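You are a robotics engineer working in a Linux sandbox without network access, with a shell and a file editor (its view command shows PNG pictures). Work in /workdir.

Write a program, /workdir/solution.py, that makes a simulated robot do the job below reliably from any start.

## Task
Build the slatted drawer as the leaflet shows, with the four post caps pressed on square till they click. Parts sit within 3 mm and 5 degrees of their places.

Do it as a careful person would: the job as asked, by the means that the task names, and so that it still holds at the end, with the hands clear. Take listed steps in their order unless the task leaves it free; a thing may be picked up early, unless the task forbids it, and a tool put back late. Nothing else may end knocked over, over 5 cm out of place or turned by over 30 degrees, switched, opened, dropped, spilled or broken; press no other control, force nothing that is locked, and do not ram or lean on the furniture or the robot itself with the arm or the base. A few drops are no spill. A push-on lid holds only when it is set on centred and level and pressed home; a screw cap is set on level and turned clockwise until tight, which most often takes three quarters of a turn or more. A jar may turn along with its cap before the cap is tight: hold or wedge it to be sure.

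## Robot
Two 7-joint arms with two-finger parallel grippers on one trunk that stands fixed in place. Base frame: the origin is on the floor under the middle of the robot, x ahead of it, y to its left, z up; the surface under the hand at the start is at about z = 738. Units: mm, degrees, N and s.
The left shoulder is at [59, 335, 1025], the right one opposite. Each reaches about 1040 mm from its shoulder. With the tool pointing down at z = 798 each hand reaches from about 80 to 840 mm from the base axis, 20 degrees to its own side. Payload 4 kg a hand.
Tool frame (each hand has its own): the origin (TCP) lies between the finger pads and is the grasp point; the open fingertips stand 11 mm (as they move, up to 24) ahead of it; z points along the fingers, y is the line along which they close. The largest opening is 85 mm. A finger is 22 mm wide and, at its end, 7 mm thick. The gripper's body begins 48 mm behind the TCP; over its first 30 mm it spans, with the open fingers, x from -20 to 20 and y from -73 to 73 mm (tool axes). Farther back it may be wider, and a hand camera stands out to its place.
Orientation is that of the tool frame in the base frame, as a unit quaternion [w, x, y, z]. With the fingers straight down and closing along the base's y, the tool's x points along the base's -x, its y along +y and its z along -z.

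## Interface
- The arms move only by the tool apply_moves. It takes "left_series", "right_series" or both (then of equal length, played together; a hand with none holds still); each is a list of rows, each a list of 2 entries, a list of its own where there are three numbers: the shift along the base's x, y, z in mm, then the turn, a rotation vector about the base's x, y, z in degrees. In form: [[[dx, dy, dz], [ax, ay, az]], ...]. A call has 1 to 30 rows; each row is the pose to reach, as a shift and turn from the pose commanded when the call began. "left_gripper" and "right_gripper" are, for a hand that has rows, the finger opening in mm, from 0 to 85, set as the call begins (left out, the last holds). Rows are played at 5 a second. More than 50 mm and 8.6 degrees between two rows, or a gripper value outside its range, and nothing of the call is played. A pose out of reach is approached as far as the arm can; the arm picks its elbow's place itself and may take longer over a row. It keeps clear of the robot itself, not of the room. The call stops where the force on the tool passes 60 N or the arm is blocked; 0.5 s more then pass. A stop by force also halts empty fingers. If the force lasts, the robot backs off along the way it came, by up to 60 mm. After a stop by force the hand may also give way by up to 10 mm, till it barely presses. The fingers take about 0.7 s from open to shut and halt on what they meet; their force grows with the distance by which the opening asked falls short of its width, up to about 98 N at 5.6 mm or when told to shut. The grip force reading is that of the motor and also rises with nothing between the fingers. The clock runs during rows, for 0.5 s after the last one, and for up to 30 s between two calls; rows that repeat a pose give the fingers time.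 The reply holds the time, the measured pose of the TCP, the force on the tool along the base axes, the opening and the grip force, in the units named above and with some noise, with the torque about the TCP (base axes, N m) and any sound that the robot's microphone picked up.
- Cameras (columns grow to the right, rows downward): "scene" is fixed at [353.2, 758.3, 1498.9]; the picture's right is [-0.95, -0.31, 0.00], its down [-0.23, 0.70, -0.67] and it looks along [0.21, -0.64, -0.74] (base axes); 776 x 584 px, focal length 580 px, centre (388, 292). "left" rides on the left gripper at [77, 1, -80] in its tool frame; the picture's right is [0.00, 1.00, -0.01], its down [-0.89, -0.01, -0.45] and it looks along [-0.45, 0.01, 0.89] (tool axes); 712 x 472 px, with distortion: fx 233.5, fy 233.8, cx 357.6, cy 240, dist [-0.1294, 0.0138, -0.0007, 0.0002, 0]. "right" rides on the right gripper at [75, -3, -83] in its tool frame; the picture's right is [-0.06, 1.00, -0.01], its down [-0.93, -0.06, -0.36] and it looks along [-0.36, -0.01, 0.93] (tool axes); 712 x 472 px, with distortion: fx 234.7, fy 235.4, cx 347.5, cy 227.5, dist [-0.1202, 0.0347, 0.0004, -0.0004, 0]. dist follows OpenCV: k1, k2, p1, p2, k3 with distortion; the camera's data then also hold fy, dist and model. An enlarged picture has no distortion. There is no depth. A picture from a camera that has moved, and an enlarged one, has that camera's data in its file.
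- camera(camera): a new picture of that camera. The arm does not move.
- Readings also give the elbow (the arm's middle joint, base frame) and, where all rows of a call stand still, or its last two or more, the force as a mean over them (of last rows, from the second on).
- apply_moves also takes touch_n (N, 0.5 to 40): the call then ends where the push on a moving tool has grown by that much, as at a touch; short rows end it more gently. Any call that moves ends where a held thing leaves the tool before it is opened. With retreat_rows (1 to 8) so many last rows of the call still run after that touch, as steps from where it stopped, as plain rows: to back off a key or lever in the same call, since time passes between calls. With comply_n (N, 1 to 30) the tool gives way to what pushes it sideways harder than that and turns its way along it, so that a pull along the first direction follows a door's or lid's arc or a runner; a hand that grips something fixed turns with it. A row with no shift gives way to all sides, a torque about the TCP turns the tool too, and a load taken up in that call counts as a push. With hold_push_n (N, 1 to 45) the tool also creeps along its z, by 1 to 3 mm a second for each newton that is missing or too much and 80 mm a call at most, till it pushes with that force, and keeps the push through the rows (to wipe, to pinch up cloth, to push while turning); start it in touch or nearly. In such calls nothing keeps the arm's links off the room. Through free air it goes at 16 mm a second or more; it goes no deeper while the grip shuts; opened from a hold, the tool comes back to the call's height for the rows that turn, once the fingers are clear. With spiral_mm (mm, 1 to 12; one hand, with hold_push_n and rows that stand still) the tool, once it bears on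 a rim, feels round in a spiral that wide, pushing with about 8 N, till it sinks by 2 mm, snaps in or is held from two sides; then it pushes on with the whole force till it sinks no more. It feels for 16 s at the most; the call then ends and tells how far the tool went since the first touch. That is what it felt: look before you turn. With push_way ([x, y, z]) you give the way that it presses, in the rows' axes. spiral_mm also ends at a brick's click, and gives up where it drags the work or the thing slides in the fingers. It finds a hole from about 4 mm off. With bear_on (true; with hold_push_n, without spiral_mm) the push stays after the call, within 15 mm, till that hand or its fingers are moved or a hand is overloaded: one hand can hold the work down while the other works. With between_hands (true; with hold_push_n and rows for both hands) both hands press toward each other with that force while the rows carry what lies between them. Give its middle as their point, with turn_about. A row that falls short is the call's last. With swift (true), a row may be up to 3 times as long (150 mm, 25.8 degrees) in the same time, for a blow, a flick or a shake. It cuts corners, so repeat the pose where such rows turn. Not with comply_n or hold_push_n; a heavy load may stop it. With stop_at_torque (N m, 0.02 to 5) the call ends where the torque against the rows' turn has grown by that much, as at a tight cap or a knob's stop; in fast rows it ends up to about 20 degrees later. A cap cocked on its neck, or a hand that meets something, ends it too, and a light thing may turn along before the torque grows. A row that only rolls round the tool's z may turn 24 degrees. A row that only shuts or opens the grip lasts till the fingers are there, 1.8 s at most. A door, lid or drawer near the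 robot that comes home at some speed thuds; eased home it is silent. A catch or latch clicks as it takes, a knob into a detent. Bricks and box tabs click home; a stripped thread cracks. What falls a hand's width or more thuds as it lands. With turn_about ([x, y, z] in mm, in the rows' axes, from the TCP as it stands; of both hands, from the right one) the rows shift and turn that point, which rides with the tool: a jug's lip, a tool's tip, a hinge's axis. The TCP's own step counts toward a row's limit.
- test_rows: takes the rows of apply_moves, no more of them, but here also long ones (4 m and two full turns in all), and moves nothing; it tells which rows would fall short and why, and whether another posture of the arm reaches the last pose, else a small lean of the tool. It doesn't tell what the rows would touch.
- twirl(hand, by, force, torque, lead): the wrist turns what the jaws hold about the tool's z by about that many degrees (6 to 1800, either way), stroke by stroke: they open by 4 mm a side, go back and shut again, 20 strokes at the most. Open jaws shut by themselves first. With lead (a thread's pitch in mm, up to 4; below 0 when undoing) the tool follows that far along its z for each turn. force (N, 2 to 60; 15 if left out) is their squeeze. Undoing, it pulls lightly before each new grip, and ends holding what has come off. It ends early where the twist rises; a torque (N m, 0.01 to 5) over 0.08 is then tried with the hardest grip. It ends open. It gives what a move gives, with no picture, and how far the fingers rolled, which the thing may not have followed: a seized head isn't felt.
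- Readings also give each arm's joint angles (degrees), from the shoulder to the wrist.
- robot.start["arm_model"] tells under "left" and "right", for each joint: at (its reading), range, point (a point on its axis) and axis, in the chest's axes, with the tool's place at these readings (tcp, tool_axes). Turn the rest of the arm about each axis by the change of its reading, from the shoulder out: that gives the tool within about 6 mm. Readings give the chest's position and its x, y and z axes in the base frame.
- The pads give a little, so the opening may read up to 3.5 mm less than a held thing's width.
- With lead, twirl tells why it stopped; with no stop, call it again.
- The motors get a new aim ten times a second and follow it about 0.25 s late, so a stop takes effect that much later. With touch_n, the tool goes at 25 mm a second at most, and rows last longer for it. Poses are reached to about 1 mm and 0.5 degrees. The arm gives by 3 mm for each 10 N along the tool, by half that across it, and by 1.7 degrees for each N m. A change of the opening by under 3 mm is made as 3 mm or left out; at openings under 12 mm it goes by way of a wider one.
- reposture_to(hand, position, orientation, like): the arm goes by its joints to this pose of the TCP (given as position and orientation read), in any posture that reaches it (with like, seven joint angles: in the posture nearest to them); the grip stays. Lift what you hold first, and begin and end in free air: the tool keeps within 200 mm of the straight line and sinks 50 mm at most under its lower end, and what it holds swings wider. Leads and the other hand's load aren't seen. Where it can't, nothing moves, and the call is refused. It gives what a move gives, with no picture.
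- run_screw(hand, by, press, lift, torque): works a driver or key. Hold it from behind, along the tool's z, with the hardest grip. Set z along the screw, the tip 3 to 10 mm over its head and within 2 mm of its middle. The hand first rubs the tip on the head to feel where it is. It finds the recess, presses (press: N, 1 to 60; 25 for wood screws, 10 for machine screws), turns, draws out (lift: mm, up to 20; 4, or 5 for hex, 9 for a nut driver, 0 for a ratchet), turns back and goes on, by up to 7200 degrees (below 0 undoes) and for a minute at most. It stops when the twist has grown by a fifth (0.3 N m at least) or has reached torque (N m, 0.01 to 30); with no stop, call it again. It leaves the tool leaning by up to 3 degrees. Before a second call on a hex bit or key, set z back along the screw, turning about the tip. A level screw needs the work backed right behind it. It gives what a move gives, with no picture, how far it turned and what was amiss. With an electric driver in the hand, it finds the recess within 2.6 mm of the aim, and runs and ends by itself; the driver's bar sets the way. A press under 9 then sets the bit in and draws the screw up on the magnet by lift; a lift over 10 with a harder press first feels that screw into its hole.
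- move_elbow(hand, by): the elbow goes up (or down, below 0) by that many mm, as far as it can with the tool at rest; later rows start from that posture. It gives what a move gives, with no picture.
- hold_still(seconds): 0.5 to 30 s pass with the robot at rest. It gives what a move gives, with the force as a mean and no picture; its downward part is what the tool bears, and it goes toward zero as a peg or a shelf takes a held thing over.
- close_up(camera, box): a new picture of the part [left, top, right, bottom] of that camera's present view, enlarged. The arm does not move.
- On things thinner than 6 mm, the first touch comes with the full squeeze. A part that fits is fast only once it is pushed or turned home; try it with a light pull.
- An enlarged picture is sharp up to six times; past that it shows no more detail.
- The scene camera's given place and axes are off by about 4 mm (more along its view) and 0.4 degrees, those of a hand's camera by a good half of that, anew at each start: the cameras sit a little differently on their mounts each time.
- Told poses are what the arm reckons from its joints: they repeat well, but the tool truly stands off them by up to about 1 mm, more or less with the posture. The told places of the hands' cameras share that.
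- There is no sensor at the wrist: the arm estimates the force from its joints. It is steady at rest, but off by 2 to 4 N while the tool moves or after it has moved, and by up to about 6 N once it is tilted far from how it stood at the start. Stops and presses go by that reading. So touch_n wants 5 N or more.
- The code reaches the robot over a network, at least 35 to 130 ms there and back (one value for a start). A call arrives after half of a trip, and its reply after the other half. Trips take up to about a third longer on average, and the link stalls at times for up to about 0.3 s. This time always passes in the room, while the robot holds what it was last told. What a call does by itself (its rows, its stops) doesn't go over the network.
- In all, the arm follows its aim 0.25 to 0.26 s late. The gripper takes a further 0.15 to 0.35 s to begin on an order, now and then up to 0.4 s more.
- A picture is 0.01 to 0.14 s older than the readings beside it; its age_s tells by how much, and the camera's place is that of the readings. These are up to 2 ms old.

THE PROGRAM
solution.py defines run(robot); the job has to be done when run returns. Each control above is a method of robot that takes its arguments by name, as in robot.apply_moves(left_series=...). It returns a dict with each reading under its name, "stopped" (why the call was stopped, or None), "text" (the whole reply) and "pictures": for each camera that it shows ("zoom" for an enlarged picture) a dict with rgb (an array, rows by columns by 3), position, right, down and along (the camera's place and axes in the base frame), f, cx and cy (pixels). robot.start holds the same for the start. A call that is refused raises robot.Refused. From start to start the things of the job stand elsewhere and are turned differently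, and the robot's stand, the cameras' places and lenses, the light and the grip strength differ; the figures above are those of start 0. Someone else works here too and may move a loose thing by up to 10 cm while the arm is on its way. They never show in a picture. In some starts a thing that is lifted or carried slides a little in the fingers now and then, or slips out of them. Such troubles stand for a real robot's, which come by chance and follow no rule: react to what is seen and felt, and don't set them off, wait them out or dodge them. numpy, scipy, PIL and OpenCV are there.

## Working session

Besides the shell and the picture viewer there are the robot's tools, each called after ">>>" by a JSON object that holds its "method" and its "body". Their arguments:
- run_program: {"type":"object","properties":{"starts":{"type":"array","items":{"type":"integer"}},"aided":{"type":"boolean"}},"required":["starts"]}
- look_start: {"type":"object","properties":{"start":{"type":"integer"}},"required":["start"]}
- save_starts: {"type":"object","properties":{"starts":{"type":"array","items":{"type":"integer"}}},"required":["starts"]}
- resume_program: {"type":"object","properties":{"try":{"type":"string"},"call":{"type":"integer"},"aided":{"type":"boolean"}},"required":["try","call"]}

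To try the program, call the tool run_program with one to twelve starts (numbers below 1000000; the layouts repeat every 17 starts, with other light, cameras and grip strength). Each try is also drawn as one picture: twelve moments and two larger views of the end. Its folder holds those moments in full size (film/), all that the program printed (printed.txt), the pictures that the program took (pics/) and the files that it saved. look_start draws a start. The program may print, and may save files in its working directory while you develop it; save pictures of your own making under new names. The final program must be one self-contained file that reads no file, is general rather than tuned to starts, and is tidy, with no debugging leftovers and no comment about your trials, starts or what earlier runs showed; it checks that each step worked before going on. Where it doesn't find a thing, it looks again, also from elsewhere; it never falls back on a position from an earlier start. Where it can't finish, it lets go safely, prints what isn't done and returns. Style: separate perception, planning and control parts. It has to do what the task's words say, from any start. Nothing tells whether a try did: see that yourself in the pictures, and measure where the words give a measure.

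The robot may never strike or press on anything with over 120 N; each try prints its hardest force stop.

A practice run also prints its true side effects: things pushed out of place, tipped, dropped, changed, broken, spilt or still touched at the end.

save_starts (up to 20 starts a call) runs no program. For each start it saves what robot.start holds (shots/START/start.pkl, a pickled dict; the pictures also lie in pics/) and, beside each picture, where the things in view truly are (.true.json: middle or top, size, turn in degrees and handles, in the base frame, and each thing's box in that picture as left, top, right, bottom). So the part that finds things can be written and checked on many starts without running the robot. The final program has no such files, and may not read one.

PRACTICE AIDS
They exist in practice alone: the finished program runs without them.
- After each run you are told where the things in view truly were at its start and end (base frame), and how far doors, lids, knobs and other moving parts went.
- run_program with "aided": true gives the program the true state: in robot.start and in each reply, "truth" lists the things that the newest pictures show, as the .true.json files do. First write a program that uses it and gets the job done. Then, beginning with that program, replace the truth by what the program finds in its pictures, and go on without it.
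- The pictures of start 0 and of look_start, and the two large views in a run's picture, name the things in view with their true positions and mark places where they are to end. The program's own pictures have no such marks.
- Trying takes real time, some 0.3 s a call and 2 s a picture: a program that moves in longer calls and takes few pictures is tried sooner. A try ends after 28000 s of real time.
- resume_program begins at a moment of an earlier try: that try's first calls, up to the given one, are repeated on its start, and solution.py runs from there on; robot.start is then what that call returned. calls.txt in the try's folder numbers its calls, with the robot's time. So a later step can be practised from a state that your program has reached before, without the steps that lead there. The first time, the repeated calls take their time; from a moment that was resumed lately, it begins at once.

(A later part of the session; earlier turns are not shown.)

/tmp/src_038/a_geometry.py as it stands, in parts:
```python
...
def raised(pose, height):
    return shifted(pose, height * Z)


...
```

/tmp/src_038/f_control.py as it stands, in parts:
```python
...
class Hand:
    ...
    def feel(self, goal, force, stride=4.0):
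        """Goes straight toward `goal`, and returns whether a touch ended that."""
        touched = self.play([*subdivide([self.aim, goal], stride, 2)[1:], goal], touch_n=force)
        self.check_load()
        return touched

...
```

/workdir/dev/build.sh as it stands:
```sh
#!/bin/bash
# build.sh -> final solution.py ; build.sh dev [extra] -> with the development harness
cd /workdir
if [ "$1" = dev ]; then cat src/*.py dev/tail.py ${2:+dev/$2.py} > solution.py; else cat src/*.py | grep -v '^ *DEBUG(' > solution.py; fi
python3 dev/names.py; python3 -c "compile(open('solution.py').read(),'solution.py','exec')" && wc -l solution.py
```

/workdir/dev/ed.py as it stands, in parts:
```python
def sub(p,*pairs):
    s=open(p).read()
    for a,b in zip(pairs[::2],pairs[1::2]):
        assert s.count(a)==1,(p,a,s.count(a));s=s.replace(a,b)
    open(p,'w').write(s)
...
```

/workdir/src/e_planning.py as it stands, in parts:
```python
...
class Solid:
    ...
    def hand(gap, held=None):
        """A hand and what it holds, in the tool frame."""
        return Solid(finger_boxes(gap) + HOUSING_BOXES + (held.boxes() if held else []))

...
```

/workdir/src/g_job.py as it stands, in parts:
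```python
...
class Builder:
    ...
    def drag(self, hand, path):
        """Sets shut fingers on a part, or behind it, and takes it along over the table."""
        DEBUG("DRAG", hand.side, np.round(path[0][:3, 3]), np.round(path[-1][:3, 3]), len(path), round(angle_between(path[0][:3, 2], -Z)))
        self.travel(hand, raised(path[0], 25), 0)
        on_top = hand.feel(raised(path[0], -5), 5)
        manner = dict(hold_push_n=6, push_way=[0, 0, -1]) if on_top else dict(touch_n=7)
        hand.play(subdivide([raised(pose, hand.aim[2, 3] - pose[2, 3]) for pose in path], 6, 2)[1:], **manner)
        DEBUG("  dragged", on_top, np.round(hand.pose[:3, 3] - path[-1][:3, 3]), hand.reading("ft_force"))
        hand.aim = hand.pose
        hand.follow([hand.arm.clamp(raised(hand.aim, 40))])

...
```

>>> {"method": "run_program", "body": {"starts": [338,355,336,333,339,328], "aided": true}}

```text
start 338: the program ran to its end; ended at 1039 s after 502 calls; force stops 0; side effects: none; picture: runs/043_start338/film.png
truly, at the start (base frame, mm): drawer bottom middle [596.0, -92.0, 745.0], turned -2.0 degrees; corner post middle [555.0, -307.0, 801.0], turned -93.0 degrees; corner post middle [552.0, -368.0, 801.0], turned -93.0 degrees; corner post middle [549.0, -429.0, 801.0], turned -3.0 degrees; corner post middle [546.0, -491.0, 801.0], turned 91.0 degrees; long slat middle [504.0, 216.0, 772.0], turned 66.0 degrees; long slat middle [537.0, 201.0, 772.0], turned 66.0 degrees; long slat middle [570.0, 187.0, 772.0], turned 66.0 degrees; long slat middle [603.0, 173.0, 772.0], turned 66.0 degrees; short slat middle [645.0, 107.0, 772.0], turned 82.0 degrees; short slat middle [680.0, 101.0, 772.0], turned 82.0 degrees; short slat middle [716.0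, 96.0, 772.0], turned 82.0 degrees; short slat middle [751.0, 91.0, 772.0], turned 82.0 degrees; divider middle [787.0, 86.0, 799.0], turned 82.0 degrees; post cap middle [736.0, -411.0, 743.0], turned -162.0 degrees; post cap middle [544.0, -573.0, 743.0], turned 56.0 degrees
truly, at the end (base frame, mm): drawer bottom middle [596.0, -89.0, 745.0], turned -3.0 degrees; corner post middle [714.0, -169.0, 799.0], turned 87.0 degrees; corner post middle [721.0, -21.0, 799.0], turned 177.0 degrees; corner post middle [472.0, -157.0, 799.0], turned -3.0 degrees; corner post middle [478.0, -10.0, 799.0], turned -92.0 degrees; long slat middle [593.0, -164.0, 778.0], turned -3.0 degrees; long slat middle [593.0, -163.0, 826.0], turned -3.0 degrees; long slat middle [600.0, -15.0, 826.0], turned 177.0 degrees; long slat middle [600.0, -15.0, 778.0], turned 177.0 degrees; short slat middle [718.0, -95.0, 778.0], turned 87.0 degrees; short slat middle [475.0, -84.0, 778.0], turned 87.0 degrees; short slat middle [718.0, -94.0, 826.0], turned -93.0 degrees; short slat middle [475.0, -84.0, 826.0], turned 87.0 degrees; divider middle [596.0, -89.0, 788.0], turned 87.0 degrees; post cap middle [714.0, -169.0, 858.0], turned 177.0 degrees; post cap middle [721.0, -21.0, 858.0], turned 178.0 degrees
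The drawer is built, and all four caps have clicked.

start 355: the program ran to its end; ended at 980 s after 490 calls; force stops 0; side effects: none; picture: runs/043_start355/film.png
truly, at the start (base frame, mm): drawer bottom middle [595.0, -92.0, 745.0], turned -2.0 degrees; corner post middle [555.0, -307.0, 801.0], turned -93.0 degrees; corner post middle [552.0, -369.0, 801.0], turned -93.0 degrees; corner post middle [549.0, -430.0, 801.0], turned -3.0 degrees; corner post middle [546.0, -491.0, 801.0], turned 87.0 degrees; long slat middle [504.0, 215.0, 772.0], turned 66.0 degrees; long slat middle [537.0, 201.0, 772.0], turned 66.0 degrees; long slat middle [570.0, 187.0, 772.0], turned 66.0 degrees; long slat middle [603.0, 172.0, 772.0], turned 66.0 degrees; short slat middle [645.0, 106.0, 772.0], turned 82.0 degrees; short slat middle [680.0, 101.0, 772.0], turned 82.0 degrees; short slat middle [716.0, 96.0, 772.0], turned 82.0 degrees; short slat middle [751.0, 91.0, 772.0], turned 82.0 degrees; divider middle [787.0, 85.0, 799.0], turned 82.0 degrees; post cap middle [736.0, -411.0, 743.0], turned -163.0 degrees; post cap middle [543.0, -573.0, 743.0], turned 56.0 degrees
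truly, at the end (base frame, mm): drawer bottom middle [596.0, -92.0, 745.0], turned -3.0 degrees; corner post middle [714.0, -172.0, 799.0], turned 87.0 degrees; corner post middle [471.0, -160.0, 799.0], turned -3.0 degrees; corner post middle [478.0, -12.0, 799.0], turned -93.0 degrees; corner post middle [721.0, -24.0, 799.0], turned 177.0 degrees; long slat middle [592.0, -166.0, 778.0], turned -3.0 degrees; long slat middle [592.0, -166.0, 826.0], turned -3.0 degrees; long slat middle [600.0, -18.0, 826.0], turned 177.0 degrees; long slat middle [600.0, -18.0, 778.0], turned 177.0 degrees; short slat middle [718.0, -98.0, 778.0], turned 87.0 degrees; short slat middle [474.0, -86.0, 778.0], turned 87.0 degrees; short slat middle [718.0, -98.0, 826.0], turned 87.0 degrees; short slat middle [474.0, -86.0, 826.0], turned 87.0 degrees; divider middle [596.0, -92.0, 788.0], turned 87.0 degrees; post cap middle [721.0, -24.0, 858.0], turned 177.0 degrees; post cap middle [478.0, -12.0, 858.0], turned 87.0 degrees
The drawer is built, and all four caps have clicked.

start 336: the program ran to its end; ended at 1087 s after 535 calls; force stops 0; side effects: none; picture: runs/043_start336/film.png
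truly, at the start (base frame, mm): drawer bottom middle [593.0, -23.0, 758.0], turned 71.0 degrees; corner post middle [566.0, -225.0, 809.0], turned -28.0 degrees; corner post middle [544.0, -276.0, 809.0], turned 160.0 degrees; corner post middle [522.0, -326.0, 809.0], turned -19.0 degrees; corner post middle [500.0, -377.0, 809.0], turned 156.0 degrees; long slat middle [507.0, 300.0, 782.0], turned 78.0 degrees; long slat middle [539.0, 293.0, 782.0], turned -101.0 degrees; long slat middle [570.0, 287.0, 782.0], turned 78.0 degrees; long slat middle [602.0, 280.0, 782.0], turned 78.0 degrees; short slat middle [732.0, 251.0, 782.0], turned -101.0 degrees; short slat middle [764.0, 245.0, 782.0], turned 79.0 degrees; short slat middle [795.0, 239.0, 782.0], turned 79.0 degrees; short slat middle [827.0, 232.0, 782.0], turned 79.0 degrees; divider middle [859.0, 226.0, 806.0], turned 79.0 degrees; post cap middle [658.0, -217.0, 756.0], turned -154.0 degrees; post cap middle [487.0, -449.0, 756.0], turned -122.0 degrees
truly, at the end (base frame, mm): drawer bottom middle [596.0, -21.0, 758.0], turned 71.0 degrees; corner post middle [498.0, -103.0, 807.0], turned -18.0 degrees; corner post middle [625.0, -146.0, 807.0], turned 72.0 degrees; corner post middle [568.0, 104.0, 807.0], turned -108.0 degrees; corner post middle [694.0, 62.0, 807.0], turned 161.0 degrees; long slat middle [659.0, -43.0, 788.0], turned 71.0 degrees; long slat middle [533.0, 0.0, 788.0], turned -109.0 degrees; long slat middle [533.0, 0.0, 831.0], turned -109.0 degrees; long slat middle [660.0, -42.0, 831.0], turned -108.0 degrees; short slat middle [631.0, 83.0, 788.0], turned 161.0 degrees; short slat middle [561.0, -125.0, 788.0], turned -19.0 degrees; short slat middle [562.0, -125.0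, 831.0], turned -19.0 degrees; short slat middle [632.0, 83.0, 831.0], turned -19.0 degrees; divider middle [596.0, -21.0, 796.0], turned 161.0 degrees; post cap middle [694.0, 62.0, 859.0], turned -19.0 degrees; post cap middle [625.0, -146.0, 859.0], turned -108.0 degrees
The drawer is built, and all four caps have clicked.

start 333: the program ran to its end; ended at 918 s after 459 calls; force stops 0; side effects: none; picture: runs/043_start333/film.png
truly, at the start (base frame, mm): drawer bottom middle [583.0, 38.0, 746.0], turned -102.0 degrees; corner post middle [639.0, -201.0, 796.0], turned -20.0 degrees; corner post middle [625.0, -254.0, 796.0], turned -15.0 degrees; corner post middle [610.0, -306.0, 796.0], turned 159.0 degrees; corner post middle [596.0, -359.0, 796.0], turned -110.0 degrees; long slat middle [382.0, 342.0, 770.0], turned 82.0 degrees; long slat middle [414.0, 338.0, 770.0], turned 82.0 degrees; long slat middle [446.0, 333.0, 770.0], turned 82.0 degrees; long slat middle [477.0, 329.0, 770.0], turned 82.0 degrees; short slat middle [600.0, 335.0, 770.0], turned 97.0 degrees; short slat middle [632.0, 339.0, 770.0], turned 97.0 degrees; short slat middle [664.0, 342.0, 770.0], turned 97.0 degrees; short slat middle [695.0, 346.0, 770.0], turned 97.0 degrees; divider middle [727.0, 350.0, 793.0], turned 97.0 degrees; post cap middle [434.0, 76.0, 744.0], turned -145.0 degrees; post cap middle [739.0, -440.0, 744.0], turned 173.0 degrees
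truly, at the end (base frame, mm): drawer bottom middle [584.0, 39.0, 746.0], turned -102.0 degrees; corner post middle [497.0, -53.0, 794.0], turned -12.0 degrees; corner post middle [543.0, 158.0, 794.0], turned -101.0 degrees; corner post middle [671.0, 130.0, 794.0], turned 168.0 degrees; corner post middle [626.0, -81.0, 794.0], turned 78.0 degrees; long slat middle [649.0, 24.0, 818.0], turned 78.0 degrees; long slat middle [520.0, 53.0, 818.0], turned 78.0 degrees; long slat middle [520.0, 53.0, 776.0], turned 78.0 degrees; long slat middle [649.0, 24.0, 776.0], turned 78.0 degrees; short slat middle [607.0, 144.0, 776.0], turned 168.0 degrees; short slat middle [562.0, -67.0, 776.0], turned 168.0 degrees; short slat middle [561.0, -67.0, 818.0], turned 168.0 degrees; short slat middle [608.0, 144.0, 818.0], turned 168.0 degrees; divider middle [584.0, 39.0, 784.0], turned 168.0 degrees; post cap middle [671.0, 130.0, 846.0], turned -102.0 degrees; post cap middle [626.0, -81.0, 846.0], turned -102.0 degrees
The drawer is built, and all four caps have clicked.

start 339: the program ran to its end; ended at 1103 s after 517 calls; force stops 0; side effects: none; picture: runs/043_start339/film.png
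truly, at the start (base frame, mm): drawer bottom middle [527.0, 36.0, 752.0], turned -95.0 degrees; corner post middle [545.0, -175.0, 808.0], turned -14.0 degrees; corner post middle [527.0, -234.0, 808.0], turned -112.0 degrees; corner post middle [510.0, -293.0, 808.0], turned -112.0 degrees; corner post middle [492.0, -352.0, 808.0], turned 158.0 degrees; long slat middle [409.0, 344.0, 779.0], turned 86.0 degrees; long slat middle [445.0, 342.0, 779.0], turned 86.0 degrees; long slat middle [481.0, 340.0, 779.0], turned 86.0 degrees; long slat middle [517.0, 337.0, 779.0], turned 86.0 degrees; short slat middle [570.0, 287.0, 779.0], turned 83.0 degrees; short slat middle [605.0, 282.0, 779.0], turned 83.0 degrees; short slat middle [641.0, 278.0, 779.0], turned 83.0 degrees; short slat middle [677.0, 274.0, 779.0], turned 83.0 degrees; divider middle [713.0, 269.0, 806.0], turned 83.0 degrees; post cap middle [328.0, -95.0, 750.0], turned -98.0 degrees; post cap middle [322.0, 26.0, 750.0], turned 57.0 degrees
truly, at the end (base frame, mm): drawer bottom middle [525.0, 35.0, 752.0], turned -96.0 degrees; corner post middle [612.0, 149.0, 806.0], turned 174.0 degrees; corner post middle [464.0, 164.0, 806.0], turned -96.0 degrees; corner post middle [439.0, -79.0, 806.0], turned -6.0 degrees; corner post middle [587.0, -94.0, 806.0], turned 84.0 degrees; long slat middle [451.0, 42.0, 833.0], turned 84.0 degrees; long slat middle [599.0, 27.0, 833.0], turned 84.0 degrees; long slat middle [600.0, 27.0, 785.0], turned 84.0 degrees; long slat middle [451.0, 42.0, 785.0], turned 84.0 degrees; short slat middle [513.0, -87.0, 785.0], turned 174.0 degrees; short slat middle [539.0, 156.0, 785.0], turned 174.0 degrees; short slat middle [513.0, -87.0, 833.0], turned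 174.0 degrees; short slat middle [538.0, 156.0, 833.0], turned 174.0 degrees; divider middle [526.0, 35.0, 795.0], turned 174.0 degrees; post cap middle [439.0, -79.0, 865.0], turned -96.0 degrees; post cap middle [587.0, -94.0, 865.0], turned 84.0 degrees
The drawer is built, and all four caps have clicked.

start 328: the program ran to its end; ended at 979 s after 461 calls; force stops 0; side effects: none; picture: runs/043_start328/film.png
truly, at the start (base frame, mm): drawer bottom middle [519.0, 167.0, 739.0], turned -83.0 degrees; corner post middle [518.0, -40.0, 792.0], turned 4.0 degrees; corner post middle [522.0, -97.0, 792.0], turned -85.0 degrees; corner post middle [526.0, -155.0, 792.0], turned -82.0 degrees; corner post middle [530.0, -212.0, 792.0], turned 7.0 degrees; long slat middle [354.0, 484.0, 765.0], turned 74.0 degrees; long slat middle [386.0, 475.0, 765.0], turned 74.0 degrees; long slat middle [419.0, 466.0, 765.0], turned 74.0 degrees; long slat middle [451.0, 457.0, 765.0], turned 74.0 degrees; short slat middle [555.0, 473.0, 765.0], turned 85.0 degrees; short slat middle [589.0, 471.0, 765.0], turned 86.0 degrees; short slat middle [622.0, 469.0, 765.0], turned 86.0 degrees; short slat middle [656.0, 467.0, 765.0], turned 86.0 degrees; divider middle [689.0, 465.0, 789.0], turned 86.0 degrees; post cap middle [513.0, -294.0, 737.0], turned -134.0 degrees; post cap middle [682.0, 111.0, 737.0], turned -88.0 degrees
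truly, at the end (base frame, mm): drawer bottom middle [520.0, 167.0, 739.0], turned -83.0 degrees; corner post middle [603.0, 63.0, 790.0], turned 97.0 degrees; corner post middle [437.0, 272.0, 790.0], turned -83.0 degrees; corner post middle [575.0, 289.0, 790.0], turned -173.0 degrees; corner post middle [465.0, 46.0, 790.0], turned 6.0 degrees; long slat middle [451.0, 159.0, 815.0], turned -83.0 degrees; long slat middle [589.0, 177.0, 815.0], turned -83.0 degrees; long slat middle [451.0, 159.0, 770.0], turned -83.0 degrees; long slat middle [589.0, 176.0, 770.0], turned -83.0 degrees; short slat middle [506.0, 280.0, 770.0], turned 7.0 degrees; short slat middle [534.0, 54.0, 770.0], turned -173.0 degrees; short slat middle [535.0, 54.0, 815.0], turned -173.0 degrees; short slat middle [506.0, 280.0, 815.0], turned -173.0 degrees; divider middle [520.0, 167.0, 779.0], turned -173.0 degrees; post cap middle [603.0, 63.0, 845.0], turned -173.0 degrees; post cap middle [437.0, 272.0, 845.0], turned -83.0 degrees
The drawer is built, and all four caps have clicked.
```

```bash
cd /workdir; for r in runs/043*; do echo "== $r $(grep END $r/log.txt | cut -c16-)"; grep -E "TROUBLE|DRAG|dragged|SLIDE|admit|pick up|HANDOVER|close in|stopover|Error" $r/log.txt | cut -c1-120; done
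```

```text
== runs/043_start328 cpu 80 n=15 worst shift 1.6 long slat yaw 1 corner post tilt 0 corner post
 58  100.6 DRAG right [ 513. -295.  768.] [ 515. -264.  768.] 6 0
 62  136.0   dragged False [-0. -0. -5.] [0.0, -1.1, -0.5]
 63  137.4 TROUBLE INDUCED push of a cap by 31
106  211.2   admit post cap 0.98 0 err(-0.1 -0.1 -0.3, 0.4 tilt 0)
259  551.7 TRANSFER divider left tilt 0 cost 0.8 stopover [ 0. 68. 28.]
== runs/043_start333 cpu 71 n=15 worst shift 2.2 corner post yaw 1 corner post tilt 0 corner post
 58   97.5 DRAG right [ 738. -440.  775.] [ 656. -333.  775.] 6 0
 62  129.7   dragged True [ 2. -2. -1.] [1.4, -4.6, 6.9]
 64  132.1 TROUBLE INDUCED push of a cap by 135
107  202.9   admit post cap 0.96 0 err(-1.0 -0.4 -0.1, -0.3 tilt 0)
257  515.4 TRANSFER divider left tilt 0 cost 0.8 stopover [ 0. 68. 28.]
== runs/043_start336 cpu 97 n=15 worst shift 2.0 short slat yaw 1 corner post tilt 0 corner post
 57   93.1 DRAG right [ 662. -222.  786.] [ 623. -248.  786.] 6 14
 61  123.2   dragged True [2. 1. 1.] [1.4, 3.4, 6.9]
 63  125.5 TROUBLE INDUCED push of a cap by 47
106  195.2   admit post cap 0.91 0 err(-0.3 -1.0 0.3, -0.0 tilt 0)
176  333.4 SLIDE 2.6995088299684706 [-79.8 41.5 -0.1 | 0.0 0.0 -32.0]
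268  547.7 TRANSFER divider left tilt 10 cost 2.8 stopover [ 0. 68. 28.]
358  734.8 SLIDE 1.0726955025647387 [80.3 -41.4 0.1 | -0.1 -0.1 31.6]
449  914.2 DRAG right [ 620. -244.  787.] [ 639. -284.  787.] 4 0
454  933.0   dragged True [ 0.  1. -0.] [-2.5, 4.3, 7.2]
456  935.3 TROUBLE a post cap lay where the fingers could not close on it
500 1009.0   admit post cap 0.94 0 err(-0.0 -0.3 0.3, -0.2 tilt 0)
== runs/043_start338 cpu 63 n=15 worst shift 2.6 corner post yaw 1 corner post tilt 0 corner post
 57   98.7 DRAG right [ 544. -578.  774.] [ 545. -550.  774.] 6 14
 61  128.0   dragged True [ 1. -3.  2.] [-0.1, -3.3, 6.8]
 63  130.5 TROUBLE INDUCED push of a cap by 28
176  337.5 SLIDE 3.617498090611443 [-9.9 -1.3 -0.0 | -0.1 0.0 32.0]
261  537.9 TRANSFER divider left tilt 20 cost 6.4 stopover [ 0. 68. 28.]
275  568.6 TRANSFER short slat left tilt 0 cost 15.6 stopover [116.   0.  45.]
359  756.6 SLIDE 0.8 [11.4 1.4 0.1 | 0.1 0.2 -30.7]
449  927.7   pick up post cap right 4.5 legs 2 width 32 lean 0 6
453  935.9   close in post cap 0.99 [0.0 1.3 1.1 | 0.7 -2.1 -1.2] err(0.5 -0.6 0.1, -1.0 tilt 0) err(-0.1 0.5 1.2, 0.2 t
457  943.3 TRANSFER post cap right tilt 0 cost 1.6 stopover [ 640. -300.  736.]
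== runs/043_start339 cpu 94 n=15 worst shift 1.6 corner post yaw 0 corner post tilt 0 corner post
 57   99.1 DRAG left [ 410. -190.  782.] [ 460. -225.  782.] 6 14
 60  126.3   dragged True [-0. -1.  2.] [-2.4, -0.4, 6.0]
 62  128.8 TROUBLE INDUCED push of a cap by 61
106  208.4   admit post cap 0.95 0 at(463 -224 750, -158)
261  556.4 TRANSFER divider left tilt 0 cost 0.8 stopover [ 0. 68. 28.]
429  913.2 DRAG left [ 463. -224.  782.] [ 421. -241.  782.] 4 0
433  929.6   dragged True [ 3. -1.  0.] [3.0, 0.5, 6.5]
435  932.1 TROUBLE a post cap lay where the fingers could not close on it
478 1008.3   admit post cap 0.97 0 at(425 -240 750, -158)
== runs/043_start355 cpu 77 n=15 worst shift 1.7 corner post yaw 0 corner post tilt 0 corner post
 58  100.5 DRAG right [ 543. -573.  774.] [ 544. -545.  774.] 6 0
 62  128.9   dragged False [-0. -0. -5.] [1.1, -0.8, -0.6]
 63  130.3 TROUBLE INDUCED push of a cap by 28
106  198.3   admit post cap 0.95 0 err(-0.7 -0.5 -0.2, -0.1 tilt 0)
180  343.9 SLIDE 3.8169725572911073 [-9.9 -1.3 -0.0 | -0.1 -0.0 32.0]
265  536.1 TRANSFER divider left tilt 20 cost 6.4 stopover [ 0. 68. 28.]
279  565.6 TRANSFER short slat left tilt 0 cost 15.2 stopover [116.   0.  45.]
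363  739.0 SLIDE 0.8 [11.8 1.4 -0.0 | -0.0 0.0 -31.0]
```

```bash
cd /workdir; python3 - <<'E'
exec(open('dev/ed.py').read())
sub('src/g_job.py','on_top = hand.feel(raised(path[0], -5), 5)','on_top = hand.feel(raised(path[0], -5), 5, 1.5)')
E
dev/build.sh dev x5
```

```text
2773 solution.py
```

>>> {"method": "run_program", "body": {"starts": [360,362,364,365,366,368,369,371], "aided": true}}

```text
start 360: the program ran to its end; ended at 1557 s after 708 calls; force stops 0; side effects: none; picture: runs/044_start360/film.png
truly, at the start (base frame, mm): drawer bottom middle [597.0, 38.0, 756.0], turned 5.0 degrees; corner post middle [621.0, -107.0, 810.0], turned 10.0 degrees; corner post middle [626.0, -166.0, 810.0], turned -86.0 degrees; corner post middle [630.0, -224.0, 810.0], turned -171.0 degrees; corner post middle [635.0, -283.0, 810.0], turned 8.0 degrees; long slat middle [414.0, 276.0, 782.0], turned 95.0 degrees; long slat middle [449.0, 279.0, 782.0], turned 95.0 degrees; long slat middle [483.0, 281.0, 782.0], turned 95.0 degrees; long slat middle [517.0, 284.0, 782.0], turned 95.0 degrees; short slat middle [587.0, 333.0, 782.0], turned 89.0 degrees; short slat middle [622.0, 332.0, 782.0], turned 88.0 degrees; short slat middle [656.0, 331.0, 782.0], turned 88.0 degrees; short slat middle [690.0, 329.0, 782.0], turned 88.0 degrees; divider middle [725.0, 328.0, 807.0], turned 88.0 degrees; post cap middle [515.0, -159.0, 754.0], turned 58.0 degrees; post cap middle [769.0, -247.0, 754.0], turned 49.0 degrees
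truly, at the end (base frame, mm): drawer bottom middle [595.0, 37.0, 756.0], turned 5.0 degrees; corner post middle [717.0, -24.0, 808.0], turned 95.0 degrees; corner post middle [705.0, 118.0, 808.0], turned -175.0 degrees; corner post middle [485.0, -44.0, 808.0], turned 5.0 degrees; corner post middle [473.0, 98.0, 808.0], turned -83.0 degrees; long slat middle [601.0, -34.0, 833.0], turned 5.0 degrees; long slat middle [589.0, 108.0, 833.0], turned -175.0 degrees; long slat middle [601.0, -34.0, 788.0], turned 5.0 degrees; long slat middle [589.0, 108.0, 788.0], turned 5.0 degrees; short slat middle [711.0, 47.0, 788.0], turned 95.0 degrees; short slat middle [479.0, 27.0, 788.0], turned 95.0 degrees; short slat middle [711.0, 47.0, 833.0], turned 95.0 degrees; short slat middle [479.0, 27.0, 833.0], turned -85.0 degrees; divider middle [595.0, 37.0, 797.0], turned 95.0 degrees; post cap middle [705.0, 118.0, 864.0], turned 94.0 degrees; post cap middle [717.0, -24.0, 864.0], turned 5.0 degrees
The drawer is built, and all four caps have clicked.

start 362: the program ran to its end; ended at 1302 s after 618 calls; force stops 0; side effects: none; picture: runs/044_start362/film.png
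truly, at the start (base frame, mm): drawer bottom middle [519.0, 167.0, 739.0], turned -83.0 degrees; corner post middle [518.0, -40.0, 792.0], turned 4.0 degrees; corner post middle [522.0, -97.0, 792.0], turned -81.0 degrees; corner post middle [526.0, -155.0, 792.0], turned -82.0 degrees; corner post middle [530.0, -212.0, 792.0], turned 7.0 degrees; long slat middle [354.0, 484.0, 765.0], turned 74.0 degrees; long slat middle [386.0, 475.0, 765.0], turned 74.0 degrees; long slat middle [419.0, 466.0, 765.0], turned 74.0 degrees; long slat middle [451.0, 457.0, 765.0], turned 74.0 degrees; short slat middle [555.0, 473.0, 765.0], turned 85.0 degrees; short slat middle [589.0, 471.0, 765.0], turned 86.0 degrees; short slat middle [622.0, 469.0, 765.0], turned 86.0 degrees; short slat middle [656.0, 467.0, 765.0], turned 86.0 degrees; divider middle [689.0, 465.0, 789.0], turned 86.0 degrees; post cap middle [513.0, -294.0, 737.0], turned -134.0 degrees; post cap middle [682.0, 111.0, 737.0], turned -88.0 degrees
truly, at the end (base frame, mm): drawer bottom middle [521.0, 168.0, 739.0], turned -83.0 degrees; corner post middle [575.0, 290.0, 790.0], turned -173.0 degrees; corner post middle [438.0, 273.0, 790.0], turned -82.0 degrees; corner post middle [466.0, 47.0, 790.0], turned 6.0 degrees; corner post middle [604.0, 64.0, 790.0], turned 97.0 degrees; long slat middle [452.0, 160.0, 815.0], turned -83.0 degrees; long slat middle [590.0, 177.0, 815.0], turned -83.0 degrees; long slat middle [452.0, 160.0, 770.0], turned -83.0 degrees; long slat middle [590.0, 178.0, 770.0], turned -83.0 degrees; short slat middle [536.0, 55.0, 770.0], turned 7.0 degrees; short slat middle [507.0, 281.0, 770.0], turned -173.0 degrees; short slat middle [535.0, 55.0, 815.0], turned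 -173.0 degrees; short slat middle [506.0, 282.0, 815.0], turned -173.0 degrees; divider middle [521.0, 168.0, 779.0], turned 7.0 degrees; post cap middle [466.0, 47.0, 845.0], turned 6.0 degrees; post cap middle [438.0, 273.0, 845.0], turned 7.0 degrees
The drawer is built, and all four caps have clicked.

start 364: the program ran to its end; ended at 1665 s after 819 calls; force stops 0; side effects: none; picture: runs/044_start364/film.png
truly, at the start (base frame, mm): drawer bottom middle [564.0, 72.0, 753.0], turned 97.0 degrees; corner post middle [568.0, -106.0, 803.0], turned -7.0 degrees; corner post middle [558.0, -159.0, 803.0], turned -101.0 degrees; corner post middle [547.0, -213.0, 803.0], turned -103.0 degrees; corner post middle [537.0, -266.0, 803.0], turned -105.0 degrees; long slat middle [483.0, 372.0, 777.0], turned 68.0 degrees; long slat middle [512.0, 361.0, 777.0], turned 68.0 degrees; long slat middle [542.0, 349.0, 777.0], turned 68.0 degrees; long slat middle [572.0, 337.0, 777.0], turned 68.0 degrees; short slat middle [676.0, 318.0, 777.0], turned -66.0 degrees; short slat middle [705.0, 331.0, 777.0], turned 114.0 degrees; short slat middle [734.0, 344.0, 777.0], turned 114.0 degrees; short slat middle [763.0, 357.0, 777.0], turned 114.0 degrees; divider middle [792.0, 370.0, 800.0], turned -66.0 degrees; post cap middle [411.0, -118.0, 751.0], turned -154.0 degrees; post cap middle [327.0, -92.0, 751.0], turned -93.0 degrees
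truly, at the end (base frame, mm): drawer bottom middle [569.0, 72.0, 753.0], turned 98.0 degrees; corner post middle [620.0, 188.0, 801.0], turned -172.0 degrees; corner post middle [490.0, 171.0, 801.0], turned -83.0 degrees; corner post middle [519.0, -44.0, 801.0], turned 8.0 degrees; corner post middle [649.0, -26.0, 801.0], turned 98.0 degrees; long slat middle [635.0, 81.0, 782.0], turned -82.0 degrees; long slat middle [504.0, 63.0, 782.0], turned -82.0 degrees; long slat middle [504.0, 63.0, 825.0], turned -82.0 degrees; long slat middle [635.0, 81.0, 825.0], turned -82.0 degrees; short slat middle [584.0, -35.0, 782.0], turned 8.0 degrees; short slat middle [555.0, 179.0, 782.0], turned -172.0 degrees; short slat middle [584.0, -35.0, 825.0], turned 8.0 degrees; short slat middle [554.0, 179.0, 825.0], turned -172.0 degrees; divider middle [569.0, 72.0, 791.0], turned 8.0 degrees; post cap middle [519.0, -44.0, 853.0], turned -82.0 degrees; post cap middle [620.0, 188.0, 853.0], turned 98.0 degrees
The drawer is built, and all four caps have clicked.

start 365: the program ran to its end; ended at 1764 s after 820 calls; force stops 0; side effects: none; picture: runs/044_start365/film.png
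truly, at the start (base frame, mm): drawer bottom middle [435.0, 106.0, 740.0], turned -180.0 degrees; corner post middle [478.0, -82.0, 794.0], turned 40.0 degrees; corner post middle [516.0, -127.0, 794.0], turned 135.0 degrees; corner post middle [554.0, -172.0, 794.0], turned 37.0 degrees; corner post middle [591.0, -217.0, 794.0], turned 134.0 degrees; long slat middle [308.0, 368.0, 766.0], turned 66.0 degrees; long slat middle [340.0, 354.0, 766.0], turned 66.0 degrees; long slat middle [372.0, 340.0, 766.0], turned 66.0 degrees; long slat middle [403.0, 327.0, 766.0], turned 66.0 degrees; short slat middle [515.0, 356.0, 766.0], turned 68.0 degrees; short slat middle [547.0, 343.0, 766.0], turned 68.0 degrees; short slat middle [578.0, 330.0, 766.0], turned 68.0 degrees; short slat middle [610.0, 317.0, 766.0], turned 68.0 degrees; divider middle [642.0, 304.0, 791.0], turned 68.0 degrees; post cap middle [407.0, -115.0, 738.0], turned -108.0 degrees; post cap middle [313.0, -217.0, 738.0], turned -90.0 degrees
truly, at the end (base frame, mm): drawer bottom middle [518.0, 67.0, 740.0], turned -180.0 degrees; corner post middle [634.0, 138.0, 792.0], turned -180.0 degrees; corner post middle [635.0, -4.0, 792.0], turned 90.0 degrees; corner post middle [401.0, 138.0, 792.0], turned -90.0 degrees; corner post middle [401.0, -5.0, 792.0], turned 0.0 degrees; long slat middle [518.0, -4.0, 817.0], turned 0.0 degrees; long slat middle [518.0, 138.0, 817.0], turned 0.0 degrees; long slat middle [517.0, 138.0, 772.0], turned 0.0 degrees; long slat middle [517.0, -4.0, 772.0], turned 0.0 degrees; short slat middle [634.0, 67.0, 772.0], turned -90.0 degrees; short slat middle [401.0, 66.0, 772.0], turned -90.0 degrees; short slat middle [401.0, 66.0, 817.0], turned -90.0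 degrees; short slat middle [634.0, 67.0, 817.0], turned -90.0 degrees; divider middle [518.0, 67.0, 781.0], turned 90.0 degrees; post cap middle [401.0, -5.0, 848.0], turned 0.0 degrees; post cap middle [634.0, 138.0, 848.0], turned -90.0 degrees
Not done: no post cap can be taken to its place. Not in place: 1 x post cap

start 366: the program ran to its end; ended at 1538 s after 736 calls; force stops 0; side effects: none; picture: runs/044_start366/film.png
truly, at the start (base frame, mm): drawer bottom middle [572.0, 83.0, 746.0], turned -96.0 degrees; corner post middle [604.0, -214.0, 798.0], turned 127.0 degrees; corner post middle [637.0, -259.0, 798.0], turned 34.0 degrees; corner post middle [670.0, -305.0, 798.0], turned 121.0 degrees; corner post middle [704.0, -351.0, 798.0], turned 132.0 degrees; long slat middle [409.0, 439.0, 771.0], turned 81.0 degrees; long slat middle [442.0, 434.0, 771.0], turned 81.0 degrees; long slat middle [475.0, 429.0, 771.0], turned 81.0 degrees; long slat middle [508.0, 424.0, 771.0], turned 81.0 degrees; short slat middle [612.0, 401.0, 771.0], turned 77.0 degrees; short slat middle [644.0, 394.0, 771.0], turned 77.0 degrees; short slat middle [677.0, 386.0, 771.0], turned -104.0 degrees; short slat middle [709.0, 379.0, 771.0], turned 77.0 degrees; divider middle [741.0, 372.0, 795.0], turned 77.0 degrees; post cap middle [678.0, -19.0, 744.0], turned -102.0 degrees; post cap middle [440.0, -238.0, 744.0], turned 63.0 degrees
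truly, at the end (base frame, mm): drawer bottom middle [574.0, 82.0, 746.0], turned -95.0 degrees; corner post middle [652.0, 188.0, 796.0], turned 174.0 degrees; corner post middle [631.0, -36.0, 796.0], turned 85.0 degrees; corner post middle [495.0, -23.0, 796.0], turned -5.0 degrees; corner post middle [516.0, 200.0, 796.0], turned -95.0 degrees; long slat middle [642.0, 75.0, 821.0], turned 85.0 degrees; long slat middle [506.0, 88.0, 821.0], turned -95.0 degrees; long slat middle [642.0, 75.0, 777.0], turned 85.0 degrees; long slat middle [506.0, 89.0, 777.0], turned 85.0 degrees; short slat middle [584.0, 194.0, 777.0], turned 175.0 degrees; short slat middle [563.0, -29.0, 777.0], turned 175.0 degrees; short slat middle [563.0, -30.0, 821.0], turned -5.0 degrees; short slat middle [584.0, 194.0, 821.0], turned 175.0 degrees; divider middle [574.0, 82.0, 786.0], turned -5.0 degrees; post cap middle [631.0, -36.0, 850.0], turned -6.0 degrees; post cap middle [516.0, 200.0, 850.0], turned 85.0 degrees
The drawer is built, and all four caps have clicked.

start 368: the program ran to its end; ended at 3250 s after 1720 calls; force stops 0; side effects: none; picture: runs/044_start368/film.png
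truly, at the start (base frame, mm): drawer bottom middle [535.0, 277.0, 757.0], turned 4.0 degrees; corner post middle [704.0, 62.0, 810.0], turned -116.0 degrees; corner post middle [682.0, 7.0, 810.0], turned 66.0 degrees; corner post middle [660.0, -47.0, 810.0], turned -22.0 degrees; corner post middle [638.0, -101.0, 810.0], turned 68.0 degrees; long slat middle [287.0, 513.0, 782.0], turned 88.0 degrees; long slat middle [321.0, 511.0, 782.0], turned 88.0 degrees; long slat middle [356.0, 510.0, 782.0], turned 88.0 degrees; long slat middle [390.0, 509.0, 782.0], turned 88.0 degrees; short slat middle [534.0, 452.0, 782.0], turned 106.0 degrees; short slat middle [567.0, 462.0, 782.0], turned 106.0 degrees; short slat middle [600.0, 471.0, 782.0], turned 106.0 degrees; short slat middle [633.0, 480.0, 782.0], turned 106.0 degrees; divider middle [665.0, 490.0, 807.0], turned 106.0 degrees; post cap middle [360.0, 83.0, 755.0], turned 159.0 degrees; post cap middle [415.0, -148.0, 755.0], turned 89.0 degrees
truly, at the end (base frame, mm): drawer bottom middle [536.0, 276.0, 757.0], turned 3.0 degrees; corner post middle [426.0, 200.0, 814.0], turned 92.0 degrees; corner post middle [648.0, 354.0, 808.0], turned -177.0 degrees; corner post middle [417.0, 340.0, 808.0], turned -86.0 degrees; corner post middle [657.0, 212.0, 808.0], turned 93.0 degrees; long slat middle [542.0, 206.0, 834.0], turned 3.0 degrees; long slat middle [533.0, 347.0, 834.0], turned 3.0 degrees; long slat middle [541.0, 206.0, 788.0], turned 3.0 degrees; long slat middle [533.0, 347.0, 788.0], turned 3.0 degrees; short slat middle [422.0, 270.0, 788.0], turned 94.0 degrees; short slat middle [652.0, 283.0, 788.0], turned 93.0 degrees; short slat middle [421.0, 270.0, 834.0], turned 94.0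 degrees; short slat middle [652.0, 283.0, 834.0], turned 94.0 degrees; divider middle [536.0, 276.0, 797.0], turned 93.0 degrees; post cap middle [648.0, 354.0, 864.0], turned -87.0 degrees; post cap middle [417.0, 340.0, 864.0], turned 94.0 degrees
Not done: no post cap can be taken to its place. Not in place: 1 x post cap

start 369: the program ran to its end; ended at 1194 s after 602 calls; force stops 0; side effects: none; picture: runs/044_start369/film.png
truly, at the start (base frame, mm): drawer bottom middle [448.0, 116.0, 750.0], turned -5.0 degrees; corner post middle [532.0, -189.0, 801.0], turned -10.0 degrees; corner post middle [522.0, -245.0, 801.0], turned -100.0 degrees; corner post middle [512.0, -300.0, 801.0], turned -106.0 degrees; corner post middle [502.0, -355.0, 801.0], turned 78.0 degrees; long slat middle [426.0, 353.0, 774.0], turned 115.0 degrees; long slat middle [455.0, 367.0, 774.0], turned 115.0 degrees; long slat middle [485.0, 381.0, 774.0], turned 115.0 degrees; long slat middle [515.0, 395.0, 774.0], turned 115.0 degrees; short slat middle [613.0, 349.0, 774.0], turned 105.0 degrees; short slat middle [645.0, 357.0, 774.0], turned 105.0 degrees; short slat middle [677.0, 366.0, 774.0], turned 105.0 degrees; short slat middle [708.0, 374.0, 774.0], turned 105.0 degrees; divider middle [740.0, 383.0, 799.0], turned 105.0 degrees; post cap middle [512.0, -436.0, 748.0], turned -17.0 degrees; post cap middle [403.0, -69.0, 748.0], turned -146.0 degrees
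truly, at the end (base frame, mm): drawer bottom middle [449.0, 117.0, 750.0], turned -5.0 degrees; corner post middle [566.0, 175.0, 800.0], turned 176.0 degrees; corner post middle [332.0, 58.0, 800.0], turned -5.0 degrees; corner post middle [554.0, 39.0, 800.0], turned 85.0 degrees; corner post middle [343.0, 194.0, 800.0], turned -95.0 degrees; long slat middle [444.0, 48.0, 824.0], turned 175.0 degrees; long slat middle [443.0, 48.0, 780.0], turned 175.0 degrees; long slat middle [454.0, 184.0, 780.0], turned 175.0 degrees; long slat middle [454.0, 184.0, 824.0], turned 175.0 degrees; short slat middle [337.0, 126.0, 780.0], turned -95.0 degrees; short slat middle [560.0, 107.0, 780.0], turned -95.0 degrees; short slat middle [337.0, 126.0, 824.0], turned -95.0 degrees; short slat middle [561.0, 107.0, 824.0], turned -95.0 degrees; divider middle [449.0, 117.0, 789.0], turned 85.0 degrees; post cap middle [554.0, 39.0, 853.0], turned 85.0 degrees; post cap middle [343.0, 194.0, 853.0], turned 175.0 degrees
The drawer is built, and all four caps have clicked.

start 371: the program ran to its end; ended at 1318 s after 663 calls; force stops 0; side effects: none; picture: runs/044_start371/film.png
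truly, at the start (base frame, mm): drawer bottom middle [553.0, 96.0, 740.0], turned -108.0 degrees; corner post middle [598.0, -159.0, 789.0], turned 137.0 degrees; corner post middle [566.0, -202.0, 789.0], turned -127.0 degrees; corner post middle [533.0, -246.0, 789.0], turned 140.0 degrees; corner post middle [501.0, -289.0, 789.0], turned -35.0 degrees; long slat middle [347.0, 337.0, 763.0], turned 104.0 degrees; long slat middle [378.0, 345.0, 763.0], turned 104.0 degrees; long slat middle [408.0, 353.0, 763.0], turned 104.0 degrees; long slat middle [439.0, 360.0, 763.0], turned 104.0 degrees; short slat middle [543.0, 326.0, 763.0], turned -80.0 degrees; short slat middle [574.0, 331.0, 763.0], turned 100.0 degrees; short slat middle [605.0, 336.0, 763.0], turned -80.0 degrees; short slat middle [636.0, 341.0, 763.0], turned 100.0 degrees; divider middle [670.0, 330.0, 787.0], turned 101.0 degrees; post cap middle [388.0, 154.0, 738.0], turned -131.0 degrees; post cap middle [416.0, -326.0, 738.0], turned 125.0 degrees
truly, at the end (base frame, mm): drawer bottom middle [567.0, 91.0, 740.0], turned -108.0 degrees; corner post middle [662.0, 172.0, 787.0], turned 161.0 degrees; corner post middle [539.0, 213.0, 787.0], turned -108.0 degrees; corner post middle [595.0, -31.0, 787.0], turned 72.0 degrees; corner post middle [471.0, 10.0, 787.0], turned -18.0 degrees; long slat middle [628.0, 70.0, 811.0], turned 72.0 degrees; long slat middle [505.0, 111.0, 811.0], turned 71.0 degrees; long slat middle [505.0, 111.0, 769.0], turned 71.0 degrees; long slat middle [628.0, 70.0, 769.0], turned 72.0 degrees; short slat middle [600.0, 193.0, 769.0], turned -19.0 degrees; short slat middle [532.0, -10.0, 769.0], turned -18.0 degrees; short slat middle [604.0, 336.0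, 763.0], turned -79.0 degrees; short slat middle [532.0, -10.0, 811.0], turned 162.0 degrees; divider middle [544.0, 324.0, 787.0], turned 100.0 degrees; post cap middle [388.0, 154.0, 738.0], turned -131.0 degrees; post cap middle [416.0, -326.0, 738.0], turned 125.0 degrees
Not done: the left hand's grip failed. Not in place: 1 x divider, 1 x long slat, 1 x short slat, 4 x post cap
```

```bash
cd /workdir; for r in runs/044*; do echo "== $r $(grep END $r/log.txt | cut -c16-)"; grep -E "TROUBLE|DRAG|dragged|SLIDE|Error" $r/log.txt | cut -c1-110 | head -16; done
```

```text
== runs/044_start360 cpu 249 n=15 worst shift 1.2 corner post yaw 2 corner post tilt 180 short slat
217  454.8 TROUBLE INDUCED fall of a divider at 2/11
271  565.6 TROUBLE INDUCED fall of a short slat at 4/12
395  848.8 TROUBLE INDUCED fall of a long slat at 10/17
502 1118.5 DRAG left [800. 333. 778.] [595. 470. 778.] 24 14
509 1154.8   dragged True [3. 1. 2.] [4.8, 0.0, 6.1]
511 1157.1 TROUBLE a divider lay where the fingers could not close on it
== runs/044_start362 cpu 134 n=15 worst shift 1.7 corner post yaw 1 corner post tilt 180 short slat
112  230.0 TROUBLE INDUCED fall of a corner post at 12/19
253  532.5 TROUBLE INDUCED fall of a short slat at 4/15
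510 1087.5 TROUBLE INDUCED fall of a post cap at 9/15
== runs/044_start364 cpu 239 n=15 worst shift 2.3 corner post yaw 1 corner post tilt 180 short slat
 68  135.4 TROUBLE INDUCED fall of a corner post at 14/22
113  217.9 DRAG left [592. -53. 790.] [532. -61. 790.] 5 0
117  243.7   dragged False [ 0.  0. -5.] [1.1, -1.6, 0.3]
118  245.1 TROUBLE a corner post lay where the fingers could not close on it
361  763.8 TROUBLE INDUCED fall of a short slat at 2/15
431  897.4 DRAG left [684. 402. 798.] [704. 345. 798.] 5 0
434  911.0   dragged False [-1. -0. -5.] [-0.3, -1.7, 0.1]
435  912.3 TROUBLE a short slat lay where the fingers could not close on it
479  999.8 DRAG left [753. 205. 798.] [733. 261. 798.] 5 0
482 1018.5   dragged False [ 0. -0. -5.] [0.6, -1.3, 0.9]
483 1019.9 TROUBLE a short slat lay where the fingers could not close on it
674 1401.7 TROUBLE INDUCED fall of a post cap at 8/16
740 1524.8 TROUBLE a cap is held upside down
== runs/044_start365 cpu 383 n=15 worst shift 1.6 corner post yaw 0 corner post tilt 0 corner post
 66  139.7 TROUBLE the drawer bottom is not where it was seen
121  230.2 TROUBLE INDUCED fall of a corner post at 20/25
311  631.5 TROUBLE INDUCED fall of a divider at 5/10
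522 1076.5 TROUBLE INDUCED fall of a post cap at 13/19
602 1246.0 TROUBLE no post cap can be taken to its place
646 1345.5 TROUBLE no post cap can be taken to its place
689 1437.5 TROUBLE no post cap can be taken to its place
733 1542.6 TROUBLE no post cap can be taken to its place
776 1640.7 TROUBLE no post cap can be taken to its place
819 1734.1 TROUBLE no post cap can be taken to its place
== runs/044_start366 cpu 182 n=15 worst shift 2.0 corner post yaw 1 corner post tilt 180 short slat
138  284.0 TROUBLE INDUCED fall of a post cap at 3/18
295  622.2 TROUBLE INDUCED fall of a divider at 2/10
388  801.3 TROUBLE INDUCED fall of a short slat at 4/18
494 1029.9 DRAG left [839. 344. 766.] [657. 523. 766.] 25 28
500 1063.9   dragged True [1. 1. 5.] [0.0, 2.7, 4.4]
502 1066.3 TROUBLE a divider lay where the fingers could not close on it
639 1341.6 TROUBLE a post cap is not where it was seen
== runs/044_start368  cpu 282 n=15 worst shift 6.2 corner post yaw 89 corner post tilt 180 corner post
 79  155.9 TROUBLE INDUCED fall of a corner post at 12/16
303  620.9 TROUBLE INDUCED fall of a long slat at 8/16
613 1269.0 TROUBLE a post cap does not go in
771 1549.6 TROUBLE a post cap does not go in
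965 1881.3 TROUBLE a post cap does not go in
1022 1968.4 TROUBLE INDUCED fall of a post cap at 9/13
1202 2294.2 TROUBLE a post cap does not go in
1220 2316.7 TROUBLE a post cap slipped out of the left hand
1280 2422.0 DRAG left [834. 437. 783.] [694. 416. 783.] 13 28
1285 2445.0   dragged True [ 2.  1. -9.] [3.3, 1.9, 6.2]
1287 2447.4 TROUBLE a post cap lay where the fingers could not close on it
1333 2523.2 DRAG left [826. 454. 783.] [659. 420. 783.] 15 28
1337 2544.9   dragged True [ 3.  2. -9.] [5.0, 2.1, 6.3]
1339 2547.3 TROUBLE a post cap lay where the fingers could not close on it
1515 2873.0 TROUBLE a post cap does not go in
1630 3066.4 TROUBLE a post cap slipped out of the left hand
== runs/044_start369 cpu 123 n=15 worst shift 2.0 long slat yaw 1 corner post tilt 0 corner post
162  341.0 TROUBLE INDUCED fall of a short slat at 19/31
282  584.7 TROUBLE INDUCED fall of a divider at 4/10
491  992.3 TROUBLE INDUCED fall of a post cap at 4/30
== runs/044_start371 cpu 275 n=15 worst shift 354.0 post cap yaw 62 divider tilt 3 divider
109  203.5 TROUBLE INDUCED fall of a corner post at 6/14
237  466.9 TROUBLE INDUCED fall of a short slat at 7/13
358  720.7 TROUBLE INDUCED fall of a divider at 5/10
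434  853.7 TROUBLE no short slat can be taken to its place
477  936.8 TROUBLE no short slat can be taken to its place
511  993.5 TROUBLE no short slat can be taken to its place
545 1031.6 TROUBLE no short slat can be taken to its place
600 1160.1 TROUBLE the right hand's grip failed
662 1314.0 TROUBLE the left hand's grip failed
```

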